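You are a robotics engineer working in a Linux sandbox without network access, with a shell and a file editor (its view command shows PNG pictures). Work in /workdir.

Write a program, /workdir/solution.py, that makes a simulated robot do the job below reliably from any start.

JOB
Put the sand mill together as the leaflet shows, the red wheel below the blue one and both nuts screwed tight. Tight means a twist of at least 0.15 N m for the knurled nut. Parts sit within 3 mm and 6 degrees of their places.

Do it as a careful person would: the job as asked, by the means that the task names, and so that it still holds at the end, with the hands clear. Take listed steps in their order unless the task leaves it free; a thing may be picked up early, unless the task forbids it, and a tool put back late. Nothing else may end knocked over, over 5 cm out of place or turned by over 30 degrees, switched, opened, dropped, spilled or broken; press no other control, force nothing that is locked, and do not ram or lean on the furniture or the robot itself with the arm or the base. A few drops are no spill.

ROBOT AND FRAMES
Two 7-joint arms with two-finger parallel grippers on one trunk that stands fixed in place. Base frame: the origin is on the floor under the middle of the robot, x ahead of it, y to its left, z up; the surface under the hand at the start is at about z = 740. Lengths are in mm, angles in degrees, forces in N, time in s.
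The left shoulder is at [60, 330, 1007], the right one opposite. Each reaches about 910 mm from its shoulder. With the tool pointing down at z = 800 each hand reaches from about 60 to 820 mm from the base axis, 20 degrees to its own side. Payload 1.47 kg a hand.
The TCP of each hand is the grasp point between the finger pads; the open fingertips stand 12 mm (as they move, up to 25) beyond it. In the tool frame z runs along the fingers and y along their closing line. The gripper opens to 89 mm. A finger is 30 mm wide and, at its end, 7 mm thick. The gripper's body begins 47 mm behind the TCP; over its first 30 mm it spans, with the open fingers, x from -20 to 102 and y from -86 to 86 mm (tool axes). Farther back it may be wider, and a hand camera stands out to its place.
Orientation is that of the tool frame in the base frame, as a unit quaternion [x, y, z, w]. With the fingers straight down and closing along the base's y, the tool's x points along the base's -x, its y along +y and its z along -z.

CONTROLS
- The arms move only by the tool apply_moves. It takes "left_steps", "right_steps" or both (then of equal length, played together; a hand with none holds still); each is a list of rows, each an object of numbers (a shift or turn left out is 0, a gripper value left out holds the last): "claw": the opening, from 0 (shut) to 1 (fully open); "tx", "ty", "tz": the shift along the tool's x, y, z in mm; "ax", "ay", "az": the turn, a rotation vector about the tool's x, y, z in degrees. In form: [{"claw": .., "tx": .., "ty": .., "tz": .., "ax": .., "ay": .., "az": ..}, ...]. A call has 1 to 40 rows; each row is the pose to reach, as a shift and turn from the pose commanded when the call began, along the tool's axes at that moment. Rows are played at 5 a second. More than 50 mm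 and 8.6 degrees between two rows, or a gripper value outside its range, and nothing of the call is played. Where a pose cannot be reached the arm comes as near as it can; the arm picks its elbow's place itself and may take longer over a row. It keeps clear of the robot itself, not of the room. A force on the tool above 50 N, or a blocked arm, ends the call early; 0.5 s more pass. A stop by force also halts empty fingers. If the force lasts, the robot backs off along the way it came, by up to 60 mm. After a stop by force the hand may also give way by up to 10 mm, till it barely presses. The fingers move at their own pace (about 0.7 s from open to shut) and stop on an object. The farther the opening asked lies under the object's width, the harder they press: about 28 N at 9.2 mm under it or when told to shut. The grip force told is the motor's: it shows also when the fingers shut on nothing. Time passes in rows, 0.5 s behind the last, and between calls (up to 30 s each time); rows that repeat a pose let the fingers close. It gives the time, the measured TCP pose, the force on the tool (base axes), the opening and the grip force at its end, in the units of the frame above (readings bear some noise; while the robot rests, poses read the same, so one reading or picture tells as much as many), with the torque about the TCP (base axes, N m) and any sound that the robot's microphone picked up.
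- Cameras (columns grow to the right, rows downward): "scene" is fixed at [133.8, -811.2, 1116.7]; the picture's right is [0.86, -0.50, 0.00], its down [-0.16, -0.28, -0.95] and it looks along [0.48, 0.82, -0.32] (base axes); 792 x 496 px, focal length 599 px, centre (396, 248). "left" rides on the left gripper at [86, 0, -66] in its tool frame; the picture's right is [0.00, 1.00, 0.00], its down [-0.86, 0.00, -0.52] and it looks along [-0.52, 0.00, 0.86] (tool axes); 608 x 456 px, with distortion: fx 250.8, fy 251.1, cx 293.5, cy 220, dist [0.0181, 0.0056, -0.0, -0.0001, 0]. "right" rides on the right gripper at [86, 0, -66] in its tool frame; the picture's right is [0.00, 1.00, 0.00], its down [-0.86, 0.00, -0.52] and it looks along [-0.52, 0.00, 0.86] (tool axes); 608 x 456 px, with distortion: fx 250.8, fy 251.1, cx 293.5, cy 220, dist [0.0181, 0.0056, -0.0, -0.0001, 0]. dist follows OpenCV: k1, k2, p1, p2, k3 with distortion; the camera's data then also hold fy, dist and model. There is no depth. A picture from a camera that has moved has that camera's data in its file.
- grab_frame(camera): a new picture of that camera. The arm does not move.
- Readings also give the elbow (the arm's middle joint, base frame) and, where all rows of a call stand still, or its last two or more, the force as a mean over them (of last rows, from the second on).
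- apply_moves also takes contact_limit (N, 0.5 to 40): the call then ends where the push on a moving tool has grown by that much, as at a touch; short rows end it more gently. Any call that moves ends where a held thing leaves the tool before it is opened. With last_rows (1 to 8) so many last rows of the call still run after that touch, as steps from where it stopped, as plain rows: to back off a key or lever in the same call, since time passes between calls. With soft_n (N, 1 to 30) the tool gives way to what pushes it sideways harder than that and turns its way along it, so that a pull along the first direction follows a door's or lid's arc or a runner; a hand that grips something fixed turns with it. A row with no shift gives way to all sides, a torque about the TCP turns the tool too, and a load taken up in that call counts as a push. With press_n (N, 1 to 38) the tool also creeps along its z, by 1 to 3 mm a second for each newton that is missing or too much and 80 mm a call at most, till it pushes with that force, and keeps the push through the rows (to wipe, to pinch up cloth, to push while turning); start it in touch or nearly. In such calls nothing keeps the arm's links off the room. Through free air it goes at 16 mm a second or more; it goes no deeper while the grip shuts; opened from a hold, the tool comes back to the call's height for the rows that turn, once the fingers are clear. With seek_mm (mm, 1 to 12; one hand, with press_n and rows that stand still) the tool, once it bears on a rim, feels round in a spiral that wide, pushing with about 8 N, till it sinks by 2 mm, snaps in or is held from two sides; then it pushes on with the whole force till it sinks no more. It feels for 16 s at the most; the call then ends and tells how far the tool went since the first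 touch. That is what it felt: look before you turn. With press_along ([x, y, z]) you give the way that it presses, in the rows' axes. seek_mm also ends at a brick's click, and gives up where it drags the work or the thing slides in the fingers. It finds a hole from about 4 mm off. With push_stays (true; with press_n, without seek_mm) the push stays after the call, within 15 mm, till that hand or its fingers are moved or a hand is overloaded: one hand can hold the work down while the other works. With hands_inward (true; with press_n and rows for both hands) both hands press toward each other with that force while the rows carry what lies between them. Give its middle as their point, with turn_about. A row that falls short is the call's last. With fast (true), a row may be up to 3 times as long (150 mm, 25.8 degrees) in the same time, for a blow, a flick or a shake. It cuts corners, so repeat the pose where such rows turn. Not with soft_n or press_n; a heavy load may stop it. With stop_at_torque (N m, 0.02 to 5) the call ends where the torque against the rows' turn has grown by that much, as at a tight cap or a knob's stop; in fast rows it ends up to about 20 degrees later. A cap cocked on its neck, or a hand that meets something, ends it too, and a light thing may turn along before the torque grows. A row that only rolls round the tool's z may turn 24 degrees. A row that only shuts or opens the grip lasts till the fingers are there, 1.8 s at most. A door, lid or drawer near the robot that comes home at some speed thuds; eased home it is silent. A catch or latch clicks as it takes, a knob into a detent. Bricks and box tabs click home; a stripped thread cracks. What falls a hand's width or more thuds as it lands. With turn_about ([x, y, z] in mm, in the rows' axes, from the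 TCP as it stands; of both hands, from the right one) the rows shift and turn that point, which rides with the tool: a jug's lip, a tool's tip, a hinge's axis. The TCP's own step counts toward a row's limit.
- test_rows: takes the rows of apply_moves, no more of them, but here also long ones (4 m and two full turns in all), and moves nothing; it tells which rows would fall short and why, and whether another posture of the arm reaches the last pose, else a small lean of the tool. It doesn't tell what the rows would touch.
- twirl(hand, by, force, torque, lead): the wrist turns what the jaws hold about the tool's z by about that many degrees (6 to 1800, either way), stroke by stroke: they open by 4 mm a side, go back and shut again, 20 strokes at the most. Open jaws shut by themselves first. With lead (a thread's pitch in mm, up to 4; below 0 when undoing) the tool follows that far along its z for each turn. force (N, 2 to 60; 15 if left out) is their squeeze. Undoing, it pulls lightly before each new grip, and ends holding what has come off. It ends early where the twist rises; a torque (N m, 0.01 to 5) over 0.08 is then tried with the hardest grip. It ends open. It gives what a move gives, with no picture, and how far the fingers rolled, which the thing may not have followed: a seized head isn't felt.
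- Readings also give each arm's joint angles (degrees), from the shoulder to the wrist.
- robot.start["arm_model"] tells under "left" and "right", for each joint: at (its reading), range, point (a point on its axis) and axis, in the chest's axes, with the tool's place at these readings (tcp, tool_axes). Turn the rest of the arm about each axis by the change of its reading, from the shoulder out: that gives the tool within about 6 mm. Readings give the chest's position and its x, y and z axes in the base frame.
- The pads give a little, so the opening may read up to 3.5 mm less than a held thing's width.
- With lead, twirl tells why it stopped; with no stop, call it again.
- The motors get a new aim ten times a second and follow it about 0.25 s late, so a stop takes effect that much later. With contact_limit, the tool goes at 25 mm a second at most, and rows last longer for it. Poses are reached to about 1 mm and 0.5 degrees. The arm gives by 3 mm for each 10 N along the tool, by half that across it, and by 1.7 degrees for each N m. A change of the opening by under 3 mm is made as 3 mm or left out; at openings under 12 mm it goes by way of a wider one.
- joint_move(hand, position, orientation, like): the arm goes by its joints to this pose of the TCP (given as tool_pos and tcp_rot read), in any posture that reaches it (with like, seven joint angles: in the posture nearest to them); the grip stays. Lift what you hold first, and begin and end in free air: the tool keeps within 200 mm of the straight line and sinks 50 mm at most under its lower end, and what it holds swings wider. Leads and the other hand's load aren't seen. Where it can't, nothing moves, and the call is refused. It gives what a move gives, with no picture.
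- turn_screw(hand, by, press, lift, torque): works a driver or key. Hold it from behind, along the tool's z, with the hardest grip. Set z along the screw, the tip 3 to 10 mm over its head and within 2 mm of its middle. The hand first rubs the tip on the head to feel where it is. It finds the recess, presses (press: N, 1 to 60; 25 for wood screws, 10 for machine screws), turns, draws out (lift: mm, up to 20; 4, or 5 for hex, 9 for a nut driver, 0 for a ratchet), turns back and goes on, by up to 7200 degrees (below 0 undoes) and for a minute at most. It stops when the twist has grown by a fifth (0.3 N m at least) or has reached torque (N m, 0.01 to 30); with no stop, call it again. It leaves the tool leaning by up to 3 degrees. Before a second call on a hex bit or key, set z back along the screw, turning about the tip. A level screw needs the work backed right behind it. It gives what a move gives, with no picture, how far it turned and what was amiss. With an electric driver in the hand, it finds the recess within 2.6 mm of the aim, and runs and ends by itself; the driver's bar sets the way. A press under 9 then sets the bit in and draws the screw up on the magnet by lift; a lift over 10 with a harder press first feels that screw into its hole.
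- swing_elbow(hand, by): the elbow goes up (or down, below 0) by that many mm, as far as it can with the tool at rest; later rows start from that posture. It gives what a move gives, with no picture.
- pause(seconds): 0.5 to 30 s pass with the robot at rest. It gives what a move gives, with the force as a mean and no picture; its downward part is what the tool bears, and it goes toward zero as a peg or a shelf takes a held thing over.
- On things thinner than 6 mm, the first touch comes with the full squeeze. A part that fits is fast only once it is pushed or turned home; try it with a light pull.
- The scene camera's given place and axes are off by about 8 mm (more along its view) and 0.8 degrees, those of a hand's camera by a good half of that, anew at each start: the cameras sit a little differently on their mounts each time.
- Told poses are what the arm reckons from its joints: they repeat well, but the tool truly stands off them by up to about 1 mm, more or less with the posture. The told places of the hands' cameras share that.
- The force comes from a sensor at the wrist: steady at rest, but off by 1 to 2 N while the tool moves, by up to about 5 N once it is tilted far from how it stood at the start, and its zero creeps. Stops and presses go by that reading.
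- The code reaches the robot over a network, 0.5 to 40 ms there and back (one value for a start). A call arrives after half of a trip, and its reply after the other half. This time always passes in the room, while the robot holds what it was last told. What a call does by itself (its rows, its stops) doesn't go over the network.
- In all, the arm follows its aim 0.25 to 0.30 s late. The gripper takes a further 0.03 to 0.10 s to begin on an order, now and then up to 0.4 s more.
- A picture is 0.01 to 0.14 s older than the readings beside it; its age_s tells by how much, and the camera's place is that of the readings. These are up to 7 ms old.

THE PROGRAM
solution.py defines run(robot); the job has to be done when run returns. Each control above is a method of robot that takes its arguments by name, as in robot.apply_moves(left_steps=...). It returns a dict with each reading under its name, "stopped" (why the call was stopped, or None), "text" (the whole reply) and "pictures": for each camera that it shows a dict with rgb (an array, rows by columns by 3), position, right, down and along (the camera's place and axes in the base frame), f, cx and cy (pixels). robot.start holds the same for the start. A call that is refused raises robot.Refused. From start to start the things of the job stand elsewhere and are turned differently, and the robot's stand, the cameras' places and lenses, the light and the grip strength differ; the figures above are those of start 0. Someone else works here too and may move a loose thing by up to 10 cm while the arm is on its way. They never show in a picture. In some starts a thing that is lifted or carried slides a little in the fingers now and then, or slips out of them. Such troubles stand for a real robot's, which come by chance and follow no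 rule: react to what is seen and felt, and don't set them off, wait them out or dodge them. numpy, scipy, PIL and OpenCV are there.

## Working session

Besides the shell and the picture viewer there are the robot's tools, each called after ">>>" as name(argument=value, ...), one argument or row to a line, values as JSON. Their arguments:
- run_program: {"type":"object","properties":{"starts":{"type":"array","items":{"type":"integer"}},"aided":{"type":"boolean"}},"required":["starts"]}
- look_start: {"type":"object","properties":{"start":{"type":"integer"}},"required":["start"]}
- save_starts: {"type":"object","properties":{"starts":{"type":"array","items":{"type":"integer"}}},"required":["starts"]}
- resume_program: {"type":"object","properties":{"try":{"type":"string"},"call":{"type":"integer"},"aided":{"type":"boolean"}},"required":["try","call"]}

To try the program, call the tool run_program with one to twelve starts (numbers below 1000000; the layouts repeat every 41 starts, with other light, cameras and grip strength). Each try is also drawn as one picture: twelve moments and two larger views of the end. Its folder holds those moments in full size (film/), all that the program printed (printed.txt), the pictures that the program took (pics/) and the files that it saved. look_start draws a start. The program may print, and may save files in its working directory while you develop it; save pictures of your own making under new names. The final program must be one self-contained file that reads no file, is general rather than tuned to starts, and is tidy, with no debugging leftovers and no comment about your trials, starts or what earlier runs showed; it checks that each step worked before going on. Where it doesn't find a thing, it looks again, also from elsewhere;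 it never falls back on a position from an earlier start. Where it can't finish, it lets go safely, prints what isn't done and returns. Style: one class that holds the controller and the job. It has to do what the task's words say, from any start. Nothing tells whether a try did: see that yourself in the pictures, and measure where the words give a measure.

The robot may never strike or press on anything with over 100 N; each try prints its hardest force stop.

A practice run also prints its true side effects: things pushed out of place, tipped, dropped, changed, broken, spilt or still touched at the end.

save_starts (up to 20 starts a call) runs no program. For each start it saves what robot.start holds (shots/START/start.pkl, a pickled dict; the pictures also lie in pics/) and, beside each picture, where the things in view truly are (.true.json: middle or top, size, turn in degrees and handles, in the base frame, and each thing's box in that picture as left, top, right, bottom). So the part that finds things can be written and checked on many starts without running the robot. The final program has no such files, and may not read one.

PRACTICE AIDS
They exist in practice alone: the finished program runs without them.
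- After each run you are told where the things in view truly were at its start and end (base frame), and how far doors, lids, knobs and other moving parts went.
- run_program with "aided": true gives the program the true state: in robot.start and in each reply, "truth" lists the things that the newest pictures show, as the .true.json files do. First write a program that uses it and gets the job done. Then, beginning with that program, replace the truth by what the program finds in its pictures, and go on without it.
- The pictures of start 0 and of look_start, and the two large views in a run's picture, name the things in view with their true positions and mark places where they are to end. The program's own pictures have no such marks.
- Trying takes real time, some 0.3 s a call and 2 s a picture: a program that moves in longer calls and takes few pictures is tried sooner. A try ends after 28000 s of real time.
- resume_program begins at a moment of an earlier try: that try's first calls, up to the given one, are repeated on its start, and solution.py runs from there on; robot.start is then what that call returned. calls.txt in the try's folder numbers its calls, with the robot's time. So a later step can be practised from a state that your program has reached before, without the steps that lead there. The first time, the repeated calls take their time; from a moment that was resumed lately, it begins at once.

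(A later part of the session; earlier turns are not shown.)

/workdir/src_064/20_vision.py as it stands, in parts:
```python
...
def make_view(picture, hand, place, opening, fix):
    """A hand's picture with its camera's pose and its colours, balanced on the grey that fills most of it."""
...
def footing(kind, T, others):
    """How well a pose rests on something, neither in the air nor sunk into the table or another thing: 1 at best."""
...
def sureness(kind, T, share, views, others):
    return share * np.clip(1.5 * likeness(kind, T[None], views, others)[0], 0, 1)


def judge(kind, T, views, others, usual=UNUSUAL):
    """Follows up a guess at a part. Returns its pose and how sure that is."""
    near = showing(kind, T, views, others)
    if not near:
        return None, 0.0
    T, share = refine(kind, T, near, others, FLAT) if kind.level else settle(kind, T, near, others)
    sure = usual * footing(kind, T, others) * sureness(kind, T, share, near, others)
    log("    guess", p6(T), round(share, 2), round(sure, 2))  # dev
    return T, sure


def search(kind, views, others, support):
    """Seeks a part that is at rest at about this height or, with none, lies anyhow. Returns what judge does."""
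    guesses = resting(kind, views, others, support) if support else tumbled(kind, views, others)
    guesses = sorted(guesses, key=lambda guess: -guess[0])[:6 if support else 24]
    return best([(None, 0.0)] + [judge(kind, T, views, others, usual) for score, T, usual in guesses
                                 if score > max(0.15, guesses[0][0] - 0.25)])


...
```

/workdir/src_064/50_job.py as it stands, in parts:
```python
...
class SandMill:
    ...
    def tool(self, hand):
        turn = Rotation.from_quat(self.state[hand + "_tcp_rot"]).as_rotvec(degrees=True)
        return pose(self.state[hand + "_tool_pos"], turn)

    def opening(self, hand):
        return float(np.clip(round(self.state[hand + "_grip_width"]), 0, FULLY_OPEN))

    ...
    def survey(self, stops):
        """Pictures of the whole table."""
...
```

```bash
cd /workdir && sed -n 1130,1500p solution.py
```

```text
def route(arm, start, q_start, goal, balls, obstacles, margin, scattered):
    """Poses that lead clear of everything to the goal: the shortest way by the joints over poses in free air, or None.

    So many `scattered` poses are tried round each end, too.
    """
    nodes = [start, goal]
    for end in (start, goal):
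        inward = unit((arm.points[0] - end[:3, 3]) * (1, 1, 0))
        nodes += [shifted(end, up * UP + back * inward) for up in (40, 90, 150, 220, 300) for back in (0, 70, 170)]
        nodes += [backed(end, by) for by in (60, 130)]
        nodes += [nudged(end, x, pose(end[:3, 3]))
                  for x in np.random.normal((0, 0, 50, 0, 0, 0), (70, 70, 50, 10, 10, 15), (scattered, 6))]
    nodes += [pose((x, arm.side * y, 1150), (0, 0, yaw)) @ DOWN
              for x, y in ((350, 430), (400, 100)) for yaw in (-90, 90, 180)]
    nodes = np.array(nodes)
    q, strain = inverse(arm, nodes)
    if np.isinf(strain[1]):
        return None
    q[0], strain[0] = q_start, 0
    usable = np.isfinite(strain) & ((room(arm, q, balls, obstacles).min(1) > 2) | (np.arange(len(q)) < 2))
    nodes, q = nodes[usable], q[usable]

    def free(q):
        """The tool's places, and its clearance from the things and its height over the table."""
        T = forward(arm, q)[0]
        lowest = (placed(balls, T)[..., 2] - balls[:, 3]).min(1)
        return T[:, :3, 3], np.c_[room(arm, q, balls, obstacles).min(1), lowest - TABLE]

    ends, spare = free(q[:2])
    lengths = np.abs(q[:, None] - q) @ (1, 1, 1, 1, 0.6, 0.6, 0.3) + 6
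    clear = set()
    while True:
        total, before = dijkstra(lengths, indices=1, return_predecessors=True)
        if np.isinf(total[0]):
            return None
        path = [0]
        while path[-1] != 1:
            path.append(before[path[-1]])
        for a, b in (leg for leg in zip(path, path[1:]) if leg not in clear):
            places, gaps = free(sweep(arm, q[a], q[b]))
            need = np.minimum((spare - 2 + 0.3 * norm(places[:, None] - ends)[..., None]).min(1), (margin, 75))
            if (norm(places - np.linspace(places[0], places[-1], len(places))).max() > 150
                    or places[:, 2].min() < places[[0, -1], 2].min() - 35 or (gaps < need).any()):
                lengths[a, b] = lengths[b, a] = np.inf
                break
            clear.add((a, b))
        else:
            return list(nodes[path[1:]])


# ---------------------------------------------------------------- the controller and the job

PARKED = (300, 500, 1090, -50)  # x, y, z and yaw of the left hand; the right hand's are mirrored
WAITING = (470, 380, 1130, -50)  # over the table, for a hand that holds a part
SURVEYS = (  # from where a hand looks over the table: at first, and if that isn't enough
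    ((400, 400, 1070, -20), (540, 400, 1070, -70), (620, 220, 1070, -40), (590, 110, 1070, 20), (420, 130, 1070, 0)),
    ((340, 470, 1100, 70), (560, 500, 1060, 120), (630, 300, 1070, 180), (560, 30, 1070, 110), (350, 60, 1090, 150)))
SUPPORTS = (TABLE, TABLE + 18)  # the heights at which loose parts mostly rest
LEAD_IN = 5.0  # how far a nut sinks over its stud before the thread takes
PITCH = 1.0
TWISTS = (0.08, 0.24)  # N m, for a snug and then a tight nut; in one go the whole mill might turn along
OFFSETS = np.pad(np.r_[[(0, 0)], circle(1.8, count=5)], ((0, 0), (0, 1)))  # where a part is tried, round about its seat
PATIENCE = 10  # so many setbacks are borne for each part


def require(condition, trouble):
    if not condition:
        raise RuntimeError(trouble)


class SandMill:
    def __init__(self, robot):
        self.robot = robot
        self.state = dict(robot.start)
        self.kit = make_kit()
        self.arms = {hand: make_arm(robot.start, hand) for hand in HANDS}
        self.aim = {hand: self.tool(hand) for hand in HANDS}
        self.fix = {hand: np.zeros(6) for hand in HANDS}
        self.fixtures = [(shape(block((200, -900, TABLE), (1200, 900, 1010))), EYE)]  # until the table has been seen
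        self.ground = None
        self.poses = {}
        self.seated = []
        self.held = None
        self.setbacks = 0

    def kind(self, name):
        return self.kit[name.split()[0]]

    def seat(self, name):
        return self.poses["base"] @ STEPS[name][0]

    def obstacles(self, *left_out):
        return self.fixtures + [(self.kind(name).form, T) for name, T in self.poses.items() if name not in left_out]

    def missing(self):
        return [name for name in STEPS if name not in self.seated]

    def fast(self, name):
        """Whether a part can't have left its seat: it is screwed tight, or bears a part that is still in its own."""
        bears = any(name in STEPS[other][1] for other in self.seated)
        return name in self.seated and (self.kind(name).screwed or bears)

    def holds(self, hand):
        return bool(self.held) and self.held.hand == hand

    def free_hands(self):
        return [hand for hand in HANDS if not self.holds(hand)]

    def set_mill(self, T):
        self.poses["base"] = pose((*T[:2, 3], self.poses["base"][2, 3]), (0, 0, yaw_of(T)))
        self.poses.update({name: self.seat(name) for name in self.seated})

    # ------------------------------------------------------------ moving

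    def call(self, control, **arguments):
        self.state.update(getattr(self.robot, control)(**arguments))
        held = self.held
        if held and self.opening(held.hand) < held.hold.width - 8:
            self.held, self.poses[held.name] = None, held.origin
            raise RuntimeError(f"the {held.name} has slipped out of the fingers")
        return self.state["stopped"]

    def tool(self, hand):
        turn = Rotation.from_quat(self.state[hand + "_tcp_rot"]).as_rotvec(degrees=True)
        return pose(self.state[hand + "_tool_pos"], turn)

    def opening(self, hand):
        return float(np.clip(round(self.state[hand + "_grip_width"]), 0, FULLY_OPEN))

    def spot(self, hand, x, y, z, yaw):
        side = self.arms[hand].side
        return pose((x, side * y, z), (0, 0, side * yaw)) @ DOWN

    def play(self, hand, poses, opening=None, **options):
        """Leads a hand through the poses, one a row. Returns why it was stopped, if it was."""
        steps = inv(self.aim[hand]) @ np.array(poses)
        rows = [dict(zip(("tx", "ty", "tz", "ax", "ay", "az"), values))
                for values in np.c_[steps[:, :3, 3], turn_of(steps)].tolist()]
        if opening is not None:
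            rows[0]["claw"] = float(np.clip(opening / FULLY_OPEN, 0, 1))
        stopped = self.call("apply_moves", **{hand + "_steps": rows}, **options)
        self.aim[hand] = poses[-1]
        if stopped or "press_n" in options or norm((self.tool(hand) - self.aim[hand])[:3, 3]) > 1.3:
            self.aim[hand] = self.tool(hand)
        return stopped

    def move(self, hand, goal, reach=12.0, **options):
        return self.play(hand, line(self.aim[hand], goal, reach), **options)

    def ease(self, hand, goal):
        """Like move, but slowly, on a way on which the hand and what it holds should touch nothing."""
        start = self.aim[hand]
        if self.move(hand, goal, 3, contact_limit=6):
            self.move(hand, start)
            raise RuntimeError(f"something is in the way of the {hand} hand")

    def press(self, hand, poses, force):
        """Leads a hand through the poses while it presses straight down."""
        self.play(hand, poses, press_n=force, press_along=(-self.aim[hand][2, :3]).tolist())

    def jaws(self, hand, opening):
        self.play(hand, [self.aim[hand]] * 2, opening)

    def swing(self, hand, goal, halvings=2):
        """Goes by the joints to a pose, into the posture that the plans are made for; if refused, in halves."""
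        q = inverse(self.arms[hand], goal[None])[0][0]
        try:
            stopped = self.call("joint_move", hand=hand, position=goal[:3, 3].tolist(),
                                orientation=Rotation.from_matrix(goal[:3, :3]).as_quat().tolist(), like=q.tolist())
        except self.robot.Refused:
            require(halvings, f"the {hand} arm can't get there")
            for stop in (forward(self.arms[hand], (q + self.state[hand + "_joint angles"])[None] / 2)[0][0], goal):
                self.swing(hand, stop, halvings - 1)
            return
        self.aim[hand] = self.tool(hand) if stopped else goal
        require(not stopped, stopped)

    def go(self, hand, goal):
        """Takes a hand, with what it holds, round all things to a pose."""
        balls = gripper(self.opening(hand))
        if self.holds(hand):
            cloud = put(inv(self.held.hold.tool), self.kind(self.held.name).form.cloud)
            balls = np.vstack([balls, np.c_[cloud, np.ones(len(cloud))]])
        arm, q = self.arms[hand], self.state[hand + "_joint angles"]
        routes = (route(arm, self.aim[hand], q, goal, balls, self.obstacles(), *care)
                  for care in ((20, 0), (9, 0), (9, 60), (3, 0), (3, 100)))
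        stops = next(filter(None, routes), None)
        require(stops, f"the {hand} hand has no free way")
        for stop in stops:
            self.swing(hand, stop)

    def park(self, hand):
        spot = self.spot(hand, *WAITING if self.holds(hand) else PARKED)
        if norm((self.aim[hand] - spot)[:3, 3]) > 10:
            self.go(hand, spot)

    def travel(self, hand, goal):
        """Like go, once the other hand has made way."""
        self.park(HANDS[hand == HANDS[0]])
        self.go(hand, goal)

    def wake(self):
        for hand in HANDS:
            self.move(hand, shifted(self.aim[hand], UP * max(1100 - self.aim[hand][2, 3], 0)), 30, opening=FULLY_OPEN)
            self.park(hand)

    # ------------------------------------------------------------ looking

    def look(self, hand):
        picture = self.robot.grab_frame(camera=hand)["pictures"][hand]
        view = make_view(picture, hand, self.tool(hand)[:3, 3], self.opening(hand), self.fix[hand])
        return view

    def survey(self, stops):
        """Pictures of the whole table."""
        views = []
        for hand in self.free_hands():
            for stop in stops:
                self.travel(hand, self.spot(hand, *stop))
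                views.append(self.look(hand))
        return views

    def study(self, hand, point, away, leans=(0, -20, 20)):
        """Pictures of a point from up to three sides, with the tool so far away."""
        arm, poses = self.arms[hand], aimed(point, away, leans)
        q, strain = inverse(arm, poses)
        usable = (strain < 0.6) & (room(arm, q, gripper(self.opening(hand)), self.obstacles()).min(1) > 20)
        poses, rolls, views = poses[usable], q[usable, 6], []
        chosen = {np.abs(rolls - roll).argmin() for roll in (-120, 0, 120) if len(poses)}
        for k in sorted(chosen, key=lambda k: -arm.side * rolls[k]):
            self.travel(hand, poses[k])
            views.append(self.look(hand))
        return views

    def adjust(self, hand, views, guesses, stages):
        """Finds how a hand's camera sits on its mount. Returns the best of several guesses at the things in view."""
        views = [view for view in views if view.hand == hand]
        self.fix[hand], poses = best(calibrate(guess, views, self.fix[hand], stages) for guess in guesses)[0]
        for view in views:
            set_camera(view, self.fix[hand])
        return poses

    def find_scene(self, views):
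        """Finds the base, the sides in their rack and the leaflet, and sets the cameras right. Tells if it did."""
        base, rack = self.kit["base"], self.kit["rack"]
        for hand in HANDS:
            self.adjust(hand, views, [[]], (20,) + COARSE + FINE)
        B, sure = search(base, views, [], TABLE)
        if sure < 0.15:
            return False
        for hand in HANDS:
            B, = self.adjust(hand, views, [[(base, B @ turn)] for turn in spun((0, 90, 180, 270))], COARSE + FINE)
        R, sure = search(rack, views, [(base.form, B)], TABLE)
        if sure < 0.25:
            return False
        for hand in HANDS:
            B, R = self.adjust(hand, views, [[(base, B), (rack, R)]], FINE)
        fixtures = [(form, R) for form in make_fixtures()]
        leaflet = find_leaflet(views, fixtures + [(base.form, B), (rack.form, R)])
        if leaflet:
            self.fixtures = fixtures + [leaflet]
            self.poses = {"base": B, "side 1": R @ RACK_SLOTS[0], "side 2": R @ RACK_SLOTS[1]}
        return bool(leaflet)

    def lost(self):
        return [name for name in SOUGHT if name not in self.poses and not (self.held and self.held.name == name)]

    def find_parts(self, views):
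        """Seeks the lost parts, and from near by those that don't show plainly. Tells if all are then known."""
        doubtful = {}
        for name in self.lost():
            T, sure = best(search(self.kind(name), views, self.obstacles(), support) for support in SUPPORTS)
            if sure > 0.65:
                self.poses[name] = T
            else:
                doubtful[name] = (T, sure)
        for name, found in doubtful.items():
            kind, others = self.kind(name), self.obstacles()
            T, sure = best([found, search(kind, views, others, None)])
            if sure > 0.1:
                self.poses[name] = T
                point = middle_of(kind, T)
                close = views + [view for hand in self.free_hands() for view in self.study(hand, point, 120)]
                T, sure = best([judge(kind, T, close, others)]
                               + [search(kind, close, others, support) for support in SUPPORTS + (None,)])
                del self.poses[name]
            if sure > 0.25:
                self.poses[name] = T
        return not self.lost()

    def explore(self):
        views = []
        for stops in SURVEYS:
            views += self.survey(stops)
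            if (self.poses or self.find_scene(views)) and self.find_parts(views):
                break
        require(self.poses, "the base, the sides or the leaflet can't be made out")
        covered = np.vstack([put(T, form.cloud)[:, :2] for form, T in self.obstacles()])
        self.ground = cv2.convexHull(covered.astype(np.float32))
        for hand in HANDS[::-1]:
            views += self.study(hand, self.poses["base"][:3, 3], 105)
            self.poses["base"], = self.adjust(hand, views, [[(self.kit["base"], self.poses["base"])]], FINE)
        require(self.sight_mill(views[-3:]), "the base doesn't show plainly")

    def fit_mill(self, guess, views, hiding=(), bare=False):
        """The pose near a guess in which the mill, or its bare base, fits the views best, and how well it does."""
        self.set_mill(guess)
        start, names = self.poses["base"], ["base"] + ([] if bare else self.seated)
        pairs = [(name, view, self.obstacles(name) + list(hiding)) for name in names for view in views]

        def sights(x):
            moved = start @ pose(x[:3], x[3:]) @ inv(start)
            return [(self.kind(name), moved @ self.poses[name], view, view.pose, others)
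                    for name, view, others in pairs]

        x, share = fit(sights, (5, 5, 0.3, 0.05, 0.05, 3), FINE)
        if share < 0.8:
            x, share = best([(x, share), fit(sights, (15, 15, 0.3, 0.05, 0.05, 10), COARSE + FINE)])
        return start @ pose(x[:3], x[3:]), share

    def sight_mill(self, views, hiding=(), bare=False):
        """Sets the mill's pose by what the views show of it. Tells if it is near where it was."""
        T, share = self.fit_mill(self.poses["base"], views, hiding, bare)
        if share > 0.5:
            self.set_mill(T)
        return share > 0.5

    def sight_seat(self, name, view, hiding):
        """The pose of a part's seat, going by the parts that bear it."""
        require(self.sight_mill([view], hiding), "the mill isn't where it was")
        seat, shifts = self.seat(name), []
        for bearer in STEPS[name][1]:
            others = self.obstacles(bearer) + hiding
            T, share = refine(self.kind(bearer), self.poses[bearer], [view], others, SEATED, FINE)
            if share > 0.6:
                shifts.append((T @ inv(self.poses[bearer]) @ seat - seat)[:3, 3])
        return shifted(seat, np.mean(shifts or [0], 0))

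    def sight_grip(self, view):
        """Sets the hold to how the part sits between the pads in a view. Returns the part's shape and pose.

        A picture hardly tells a level shift from an upright one: more than a grasp errs by is taken for a slide.
        """
        kind, hold = self.kind(self.held.name), self.held.hold
        before = view.tool @ inv(hold.tool)
        pads = view.tool @ rot_y(np.degrees(np.arctan2(-view.tool[2, 0], -view.tool[2, 2])))
        for spread in (GRIPPED, CREPT):
            T = follow(kind, before, [view], [], spread, SLID, pads, np.outer(range(0, 41, 4), pads[:3, 2]))[0]
            if apart(T, before) < 1.1:
                break
        if apart(T, before) > 0.2:
            hold.tool = inv(T) @ view.tool
        return kind.form, T

    def sight_seated(self, name, views, leeway=1):
        """Tells whether a part shows in its seat; if not, its pose is set to where it seems to be."""
        kind, seat = self.kind(name), self.seat(name)
        T, share = follow(kind, seat, views, self.obstacles(name), COCKED, LOOSE)
        shift = norm(middle_of(kind, T) - middle_of(kind, seat))
        turn = angle_between(T[:3, 2], seat[:3, 2]) if kind.round else norm(turn_of(T @ inv(seat)))
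        sits = share > 0.5 and shift < 3 * leeway and turn < 4 * leeway
        self.poses[name] = seat if sits else T
        return sits

    def confirm(self, name, hand):
        """Makes sure that the part just put in sits in its seat: at a glance, or else from several sides."""
        views = [self.look(hand)]
        if not (self.sight_mill(views) and self.sight_seated(name, views)):
            views = self.study(hand, middle_of(self.kind(name), self.seat(name)), 110)
```

```bash
cd /workdir && sed -n 1500,1850p solution.py
```

```text
            views = self.study(hand, middle_of(self.kind(name), self.seat(name)), 110)
            require(self.sight_mill(views), "the mill isn't where it was")
            require(self.sight_seated(name, views), f"the {name} doesn't sit right")

    def find_mill(self, views):
        """Finds the mill anew, wherever it stands."""
        base, before = self.kit["base"], self.poses["base"]
        B, _ = search(base, views, self.fixtures, TABLE)
        if B is not None:
            near = showing(base, B, views, self.fixtures)
            guesses = (refine(base, B @ turn, near, [], FLAT)[0] for turn in spun((0, 90, 180, 270)))
            self.set_mill(best(self.fit_mill(guess, near) for guess in guesses)[0])
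            if self.sight_mill(near, bare=True):
                return True
        self.set_mill(before)
        return False

    def recheck(self, name, views):
        """Forgets where a part is if the views show that it has gone."""
        kind, others, seated = self.kind(name), self.obstacles(name), name in self.seated
        near = showing(kind, self.poses[name], views, others, least=0.5 if seated else 0.15)
        T, share = refine(kind, self.poses[name], near, others, SEATED if seated else NEAR, FINE)
        if near and (share < 0.3 if seated else share < 0.6 or sureness(kind, T, share, near, others) < 0.2):
            del self.poses[name]
            self.seated = [other for other in self.seated if other != name]
        elif not seated:
            self.poses[name] = T

    def review(self):
        """Looks over the table again, till the mill and all loose parts are found."""
        views = []
        for stops in SURVEYS:
            views += self.survey(stops)
            near = showing(self.kit["base"], self.poses["base"], views, self.fixtures)
            if self.sight_mill(near) or self.sight_mill(near, bare=True) or self.find_mill(views):
                for name in reversed(STEPS):
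                    if name in self.poses and not self.fast(name):
                        self.recheck(name, views)
                if self.find_parts(views):
                    return

    # ------------------------------------------------------------ handling

    def way_for(self, name, aside):
        """The next leg of a part's way to its seat or, given shapes `aside`, to a place away from them; or None."""
        kind, others, held = self.kind(name), self.obstacles(name), self.held
        start = self.aim[held.hand] @ inv(held.hold.tool) if held else self.poses[name]
        if held and (inv(held.taken.tool) @ held.hold.tool)[2, 3] > 0:  # crept up in the pads, it can drop by as much
            held = variant(held, hold=held.taken)
        seat, leg = self.seat(name) if aside is None else None, None
        for rests in ([], kind.rests[:1], kind.rests)[seat is None:]:
            if leg is None or leg.effort > 16:
                stops = table_stops(kind, rests, self.ground, others + (aside or []))
                leg = plan(self.arms, kind, start, seat, stops, others, held, min(self.setbacks, 3))
        return leg

    def shove(self, name):
        """Draws a part toward free space, under the tips of shut fingers."""
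        points, others = put(self.poses[name], self.kind(name).form.cloud), self.obstacles(name)
        shift, top = escape(points, others, self.ground), points[:, 2].max()
        poses = aimed((*points.mean(0)[:2], top), fingertip(0), (0, -20, 20, -40, 40))
        poses = shifted(poses, 13 * np.sign(poses[:, 2, :1].round(2)) * poses[:, :3, 0])  # their lower corner touches
        cost = np.array([sum(toil(self.arms[hand], shifted(poses, by), 0, others) for by in (0, shift, 40 * UP))
                         for hand in HANDS]) + (angle_between(poses[:, :3, 2], -UP) / 35) ** 2
        require(np.isfinite(cost.min()), f"no hand gets at the {name}")
        side, k = divmod(cost.argmin(), len(poses))
        hand = HANDS[side]
        self.jaws(hand, 0)
        self.travel(hand, raised(poses[k], 40))
        self.move(hand, raised(poses[k], -min(top - TABLE - 6, 25)), 2, contact_limit=3)
        self.press(hand, line(self.aim[hand], shifted(self.aim[hand], shift), 3), 3)
        self.move(hand, raised(self.aim[hand], 40))
        self.jaws(hand, FULLY_OPEN)
        del self.poses[name]

    def grasp(self, name, leg):
        """Shuts a hand on a part. Tells if it did; it doesn't if the part shows too far from where the leg begins."""
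        hand, hold = leg.hand, leg.hold
        self.jaws(hand, hold.open)
        self.travel(hand, leg.start @ hold.tool @ standoff(hold, False))
        view = self.look(hand)
        T, share = follow(self.kind(name), leg.start, [view], self.obstacles(name), NEAR, NEAR)
        require(share > 0.55, f"the {name} isn't where it was")
        self.poses[name] = T = right_way_up(T, view) if self.kind(name).screwed else T
        if norm((T - leg.start)[:3, 3]) > 6:
            return False
        self.move(hand, T @ hold.tool @ standoff(hold, False))
        self.ease(hand, T @ hold.tool)
        self.jaws(hand, hold.width - 11)
        if abs(self.state[hand + "_grip_width"] - hold.width) > 3:
            self.let_go(hand, hold)
            raise RuntimeError(f"the {name} isn't between the pads")
        return True

    def open_up(self, hand, hold, goal):
        """Opens a hand and takes it to a pose; after a press, its first move falls short."""
        self.jaws(hand, hold.open)
        for _ in range(2):
            if norm((goal - self.aim[hand])[:3, 3]) > 1:
                self.move(hand, goal)

    def let_go(self, hand, hold):
        self.open_up(hand, hold, self.aim[hand] @ standoff(hold, True))

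    def take(self, name, leg):
        """Grasps and lifts a part. One that stays behind in the fingers is let go where it was."""
        hand, entry = leg.hand, self.kind(name).entry
        if self.grasp(name, leg):
            origin = self.poses.pop(name)
            self.held = Record(name=name, hand=hand, taken=leg.hold, hold=variant(leg.hold), origin=origin, setbacks=0)
            stopped = self.move(hand, raised(self.aim[hand], entry + LIFT))
            require(not stopped, stopped)
            rise = (self.sight_grip(self.look(hand))[1] - origin)[2, 3]
            if rise < entry + 3:
                self.move(hand, raised(self.aim[hand], -rise), 2, contact_limit=4)
                self.release(origin)

    def release(self, T):
        """Lets go of the held part, which has the pose T."""
        held, self.held = self.held, None
        self.poses[held.name] = T
        self.let_go(held.hand, held.hold)

    def set_down(self, leg):
        hand, hold = leg.hand, self.held.hold
        self.travel(hand, raised(leg.end @ hold.tool, LIFT))
        self.sight_grip(self.look(hand))
        self.ease(hand, raised(leg.end @ hold.tool, 12))
        self.move(hand, raised(leg.end @ hold.tool, -4), 2, contact_limit=4)
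        self.release(leg.end)

    def abandon(self):
        """Lowers the held part onto whatever is under it, and lets go."""
        hand = self.held.hand
        self.move(hand, raised(self.aim[hand], TABLE - self.aim[hand][2, 3]), contact_limit=4)
        self.release(self.tool(hand) @ inv(self.held.hold.tool))

    def line_up(self, twin):
        """Brings the held part by sight to just over its seat. Returns the seat, or None if the part has slid."""
        name, hand, hold = self.held.name, self.held.hand, self.held.hold
        before = hold.tool
        for _ in range(4):
            view = self.look(hand)
            seat = self.sight_seat(name, view, [self.sight_grip(view)]) @ twin
            if apart(before, hold.tool) > 3:
                return None
            over = raised(seat @ hold.tool, self.kind(name).entry + 7)
            miss = (view.tool - over)[:3, 3]
            if norm(miss) < 2:
                return seat
            self.ease(hand, raised(over, max(miss[2], 0) * (norm(miss * LEVEL) > 5)))
        raise RuntimeError(f"the {name} can't be lined up with its seat")

    def short_of(self, goal):
        """How far the held part stands above a pose. Unless that is next to nothing, a look tells if it has slid."""
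        hand, hold = self.held.hand, self.held.hold
        if abs((self.tool(hand) - goal @ hold.tool)[2, 3]) > 1.5:
            self.sight_grip(self.look(hand))
        return (self.tool(hand) @ inv(hold.tool) - goal)[2, 3]

    def tip_in(self, seat):
        """Dips a corner of the held tub into the recess, draws it into the recess's own corner and rights the tub.

        Tells if the tub is then far enough in to be let go.
        """
        hand, over = self.held.hand, raised(seat, self.kit["tub"].entry + 2)
        dipped, drawn, righted = (tipped(over, *by) @ self.held.hold.tool for by in ((-4, 5), (5, 5), (5, 0)))
        way = [*line(dipped, drawn, 0.9), *line(drawn, righted, swing=0.6)]
        self.move(hand, dipped)
        self.press(hand, [dipped] * 6 + way + [righted] * 5, 4)
        return self.short_of(seat) < 2.2

    def lower(self, seat):
        """Lowers the held part into a seat, a nut till its thread takes. Tells if it is far enough in to be let go."""
        hand, kind = self.held.hand, self.kind(self.held.name)
        goal = raised(seat, (kind.entry - LEAD_IN) * kind.screwed)
        home = goal @ self.held.hold.tool
        for height in (4, 2.5, 4, 2.5, 4, 2.5):
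            offset = (self.aim[hand] - home - 0.7 * (self.tool(hand) - home))[:3, 3] * LEVEL
            self.ease(hand, shifted(seat @ self.held.hold.tool, offset + (kind.entry + height) * UP))
            if norm((self.tool(hand) - home)[:2, 3]) < 0.35:
                break
        self.move(hand, raised(self.aim[hand], (home - self.aim[hand])[2, 3] - 4), 3, contact_limit=6)
        if self.short_of(goal) < 2:
            return True
        self.press(hand, [shifted(self.aim[hand], step) for step in spiral(2.5)], 6)
        return self.short_of(goal) < max(2, 0 if kind.screwed else kind.entry - 5)

    def twirl(self, hand, way, **options):
        """Turns a nut on (way 1) or off (way -1) till that ends by itself. Returns why it did, and the turns made."""
        turns = 0
        for _ in range(5):
            stopped = self.call("twirl", hand=hand, by=1800 * way, lead=PITCH * way, **options)
            self.aim[hand] = self.tool(hand)
            turns += abs(self.state["fingers rolled"]) / 360
            if stopped:
                break
        return stopped or "", turns

    def screw(self):
        """Screws the held nut tight. If it jams before it is down, or takes no thread, it is undone and held again."""
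        hand, hold = self.held.hand, self.held.hold
        slid = (self.kit["nut"].holds[0].tool - hold.tool)[2, 3]
        if abs(slid) > 1:  # it is gripped anew, so that the fingertips will stay clear of the bridge
            self.open_up(hand, hold, raised(self.aim[hand], slid))
            hold.tool = raised(hold.tool, slid)
        stops, turns = zip(*(self.twirl(hand, 1, force=15, torque=twist) for twist in TWISTS))
        if "torque asked for" in stops[-1] and sum(turns) * PITCH > 0.6 * (self.kit["nut"].entry - LEAD_IN):
            return True
        self.twirl(hand, -1, force=40)
        self.jaws(hand, hold.width - 11)
        return False

    def mount(self, leg):
        """Puts the held part into its seat."""
        name, hand, hold = self.held.name, self.held.hand, self.held.hold
        kind, twin = self.kind(name), inv(self.seat(name)) @ leg.end
        insert = self.tip_in if name == "tub" else self.lower
        self.travel(hand, raised(leg.end @ hold.tool, kind.entry + LIFT))
        for offset in OFFSETS:
            seat = self.line_up(twin)
            if seat is None:
                return
            over = self.aim[hand]
            if insert(shifted(seat, offset)) and (not kind.screwed or self.screw()):
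                self.release(seat)
                if not kind.screwed:
                    self.confirm(name, hand)
                self.seated.append(name)
                self.setbacks = 0
                return
            self.move(hand, raised(self.aim[hand], (over - self.aim[hand])[2, 3] + 4))
        raise RuntimeError(f"the {name} doesn't go home")

    def carry(self, name, aside=None):
        """Does the next step of a part's way to its seat or, given shapes `aside`, to a free place away from them."""
        require(self.held or name in self.poses, f"the {name} can't be found")
        leg = self.way_for(name, aside)
        if leg is None:
            if not self.held and apart(self.poses[name], self.seat(name)) > 10 and not self.way_for(name, []):
                self.shove(name)
            raise RuntimeError(f"no hand could bring the {name} to its place")
        if not self.held:
            self.take(name, leg)
        elif leg.seated:
            self.mount(leg)
        else:
            self.set_down(leg)

    def put_away(self):
        self.carry(self.held.name, [])

    def fetch_base(self):
        """Draws the base nearer if its seats are out of reach, clearing its way first. Tells if it had to."""
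        base, B = self.kit["base"], self.poses["base"]
        if strain_at(self.arms, self.kit, B[None])[0] < 1:
            return False
        loose = {name: (self.kind(name).form, T) for name, T in self.poses.items() if name != "base"}
        shift = workplace(self.arms, self.kit, B, self.ground, self.fixtures, loose.values())
        require(shift is not None, "there is no place for the base within reach")
        for name, thing in loose.items():
            if brushes(base, B, shift, [thing]):
                aside = [(base.form, shifted(B, share * shift)) for share in (0.5, 1)]
                self.carry(name, aside)
                if self.held:
                    self.carry(name, aside)
                return True
        leg = plan(self.arms, base, B, None, [shifted(B, shift)], self.obstacles("base"), None, min(self.setbacks, 3))
        require(leg, "no hand reaches the base")
        if self.grasp("base", leg):
            start = self.aim[leg.hand]
            self.move(leg.hand, shifted(start, shift + UP), 8, contact_limit=20)
            self.set_mill(shifted(self.poses["base"], (self.aim[leg.hand] - start)[:3, 3]))
            self.let_go(leg.hand, leg.hold)
            require(self.sight_mill([self.look(leg.hand)]), "the base hasn't followed the hand")
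        return True

    # ------------------------------------------------------------ the job

    def inspect(self):
        """Looks at the finished mill from several sides; a part that is plainly out of its seat counts as loose."""
        point = put(self.poses["base"], (0, 0, 130))
        hand = min(HANDS, key=lambda hand: norm(point - self.arms[hand].points[0]))
        views = self.study(hand, point, 170, (50, -50, 35, -35))
        require(self.sight_mill(views), "the mill isn't where it was")
        for name in reversed(STEPS):
            near = showing(self.kind(name), self.seat(name), views, self.obstacles(name), least=0.5)
            if near and not self.fast(name) and not self.sight_seated(name, near, leeway=2):
                self.seated.remove(name)
        require(not self.missing(), "a part has come out of its seat")

    def advance(self):
        """Does the next thing that is to be done. Tells whether there is more."""
        if not self.missing():
            self.inspect()
            return False
        if self.ground is None:
            self.wake()
            self.explore()
        elif self.held and self.held.setbacks > 1:
            self.put_away()
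        elif self.held:
            self.carry(self.held.name)
        elif self.seated or not self.fetch_base():
            self.carry(self.missing()[0])
        return True

    def recover(self):
        """Lets the arms come to rest after a setback, and looks at everything anew."""
        self.call("pause", seconds=0.5)
        self.aim = {hand: self.tool(hand) for hand in HANDS}
        for hand in self.free_hands():
            if self.opening(hand) < 12:  # having lost a nut, it may hold the stud
                self.jaws(hand, 30)
                self.move(hand, raised(self.aim[hand], LIFT))
        if self.ground is not None:
            self.review()

    def attempt(self, *actions):
        """Does the actions in turn. Returns the last one's result, or None as soon as one meets with trouble."""
        try:
            return [action() for action in actions][-1]
        except (RuntimeError, self.robot.Refused) as trouble:
            print("Setback:", trouble)
            self.setbacks += 1
            if self.held:
                self.held.setbacks += 1

    def build(self):
        more = True
        for _ in range(12 * len(STEPS)):
            more = self.attempt(self.advance) if more else self.attempt(self.recover, self.advance)
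            if more is False or self.setbacks >= PATIENCE:
                break
        for action in (self.put_away, self.abandon):
            if self.held:
                self.attempt(action)
        for hand in HANDS:
            self.attempt(partial(self.park, hand))
        missing = self.missing()
        print("Not in place: " + ", ".join(missing) if missing else "The sand mill is built, and both nuts are tight.")


def run(robot):
    SandMill(robot).build()
```

```bash
cd /workdir && cat build.sh; grep -n "# dev" src/*.py | head -40; tail -c 200 src/15_arm.py | cat -A | tail -4; head -3 src/20_vision.py; python3 -m pyflakes solution.py 2>&1 | head; python3 -m pycodestyle --max-line-length=120 solution.py 2>&1 | head
```

```text
#!/bin/bash
# build.sh [final] : concatenates src into solution.py; "final" strips the lines marked "# dev"
cd /workdir
if [ "$1" = final ]; then cat src/*.py | grep -v '# dev$' > solution.py
else cat src/*.py dev/devrun.py $1 > solution.py; fi
python -c "import ast;ast.parse(open('/workdir/solution.py').read())" && wc -l solution.py
src/20_vision.py:216:    log("   follow", stayed[1], moved[1], (moved[0] - T)[:3, 3])  # dev
src/20_vision.py:244:    log("  collar", wall / beside, angle_between(sight, UP))  # dev
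src/20_vision.py:345:    log("    guess", p6(T), round(share, 2), round(sure, 2))  # dev
src/50_job.py:67:        log_call(self, control, arguments)  # dev
src/50_job.py:94:        log_miss(self, hand)  # dev
src/50_job.py:97:        snap(self)  # dev
src/50_job.py:124:            log("REFUSED", p6(goal), q, __import__("sys").exc_info()[1])  # dev
src/50_job.py:130:        log_miss(self, hand)  # dev
src/50_job.py:167:        log_view(self, picture, view)  # dev
src/50_job.py:197:        log("adjust", hand, self.fix[hand], [p6(T) for T in poses[:1]])  # dev
src/50_job.py:206:        log("found base", sure)  # dev
src/50_job.py:212:        log("found rack", sure)  # dev
src/50_job.py:232:            log("found", name, T is not None and p6(T), sure)  # dev
src/50_job.py:240:            log("rough", name, T is not None and p6(T), sure)  # dev
src/50_job.py:247:                log("close", name, T is not None and p6(T), sure)  # dev
src/50_job.py:281:        log("  mill", x, share)  # dev
src/50_job.py:298:            log("  bearer", bearer, (T @ inv(self.poses[bearer]) @ seat - seat)[:3, 3], share)  # dev
src/50_job.py:315:        log("  grip", p6(inv(view.tool) @ T @ hold.tool))  # dev
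src/50_job.py:326:        log("  placed", name, middle_of(kind, T) - middle_of(kind, seat), turn, share)  # dev
src/50_job.py:357:        log("review", name, len(near), share, sureness(kind, T, share, near, others))  # dev
src/50_job.py:390:        leg and log("plan", name, leg.hand, leg.effort, p6(leg.start @ leg.hold.tool), p6(leg.end @ leg.hold.tool), leg.seated)  # dev
src/50_job.py:404:        log("shove", name, hand, shift, p6(poses[k]))  # dev
src/50_job.py:420:        log("  sight", p6(T)[:3] - p6(leg.start)[:3], turn_of(T @ inv(leg.start)), share)  # dev
src/50_job.py:487:            log("  off", -miss, turn_of(over @ inv(view.tool)))  # dev
src/50_job.py:498:        log("  short", (self.tool(hand) - goal @ hold.tool)[:3, 3])  # dev
src/50_job.py:521:            log("  lag", (self.tool(hand) - home)[:2, 3])  # dev
src/50_job.py:549:        log("  turns", turns, stops)  # dev
src/50_job.py:603:        log("shift", shift)  # dev
src/50_job.py:668:            log("SETBACK", trouble)  # dev
ls, T), forearm], 1)$
    gaps = clearance(middles.reshape(-1, 3), obstacles, 80.0).reshape(middles.shape[:2])$
    return np.minimum(gaps, middles[..., 2] - TABLE) - np.r_[balls[:, 3], np.full(5, 55)]$
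# ---------------------------------------------------------------- pictures

COLOURS = {  # hue from, hue to, least saturation
python3.13: No module named pyflakes
python3.13: No module named pycodestyle
```

```bash
cd /workdir && sed -n 163,169p src/50_job.py; sed -n 340,347p src/20_vision.py; python3 - <<'E'
import re
p='/workdir/src/50_job.py'; s=open(p).read()
old=s[s.index('        view = make_view(picture, hand'):s.index('    def survey(')]
s=s.replace(old,'        return make_view(picture, hand, self.tool(hand)[:3, 3], self.opening(hand), self.fix[hand])\n\n')
open(p,'w').write(s)
p='/workdir/src/20_vision.py'; s=open(p).read()
old=s[s.index('    sure = usual * footing(kind, T, others)'):s.index('def search(')]
s=s.replace(old,'    return T, usual * footing(kind, T, others) * sureness(kind, T, share, near, others)\n\n\n')
open(p,'w').write(s)
p='/workdir/src/15_arm.py'; s=open(p).read().rstrip('\n')+'\n\n\n'
open(p,'w').write(s)
E
cp solution.py /tmp/sol064.py; ./build.sh final; diff /tmp/sol064.py solution.py
python3 - <<'E'
import ast,re,builtins
src=open('/workdir/solution.py').read(); t=ast.parse(src)
# unused top-level names / methods
names=[]
for n in t.body:
    if isinstance(n,(ast.FunctionDef,ast.ClassDef)): names.append(n.name)
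    if isinstance(n,ast.ClassDef): names+= [m.name for m in n.body if isinstance(m,ast.FunctionDef)]
    if isinstance(n,ast.Assign):
        names+=[x.id for tg in n.targets for x in ast.walk(tg) if isinstance(x,ast.Name)]
    if isinstance(n,(ast.Import,ast.ImportFrom)): names+=[(a.asname or a.name) for a in n.names]
print('unused',[n for n in names if len(re.findall(r'\b'+n+r'\b',src))<2])
print('blank-line oddities',[i for i,l in enumerate(src.split('\n')) if l.startswith(('def ','class ','# ---','@')) and i>2 and src.split('\n')[i-1]!='' and not src.split('\n')[i-1].startswith('@')])
print(re.findall(r'open\(|pickle|truth|imwrite|start \d',src))
E
```

```text
    def look(self, hand):
        picture = self.robot.grab_frame(camera=hand)["pictures"][hand]
        view = make_view(picture, hand, self.tool(hand)[:3, 3], self.opening(hand), self.fix[hand])
        log_view(self, picture, view)  # dev
        return view

    near = showing(kind, T, views, others)
    if not near:
        return None, 0.0
    T, share = refine(kind, T, near, others, FLAT) if kind.level else settle(kind, T, near, others)
    sure = usual * footing(kind, T, others) * sureness(kind, T, share, near, others)
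    log("    guess", p6(T), round(share, 2), round(sure, 2))  # dev
    return T, sure

1844 solution.py
423a424,425
> 
> 
765,766c767
<     sure = usual * footing(kind, T, others) * sureness(kind, T, share, near, others)
<     return T, sure
---
>     return T, usual * footing(kind, T, others) * sureness(kind, T, share, near, others)
1342,1343c1343
<         view = make_view(picture, hand, self.tool(hand)[:3, 3], self.opening(hand), self.fix[hand])
<         return view
---
>         return make_view(picture, hand, self.tool(hand)[:3, 3], self.opening(hand), self.fix[hand])
unused ['__init__', 'run']
blank-line oddities []
[]
```

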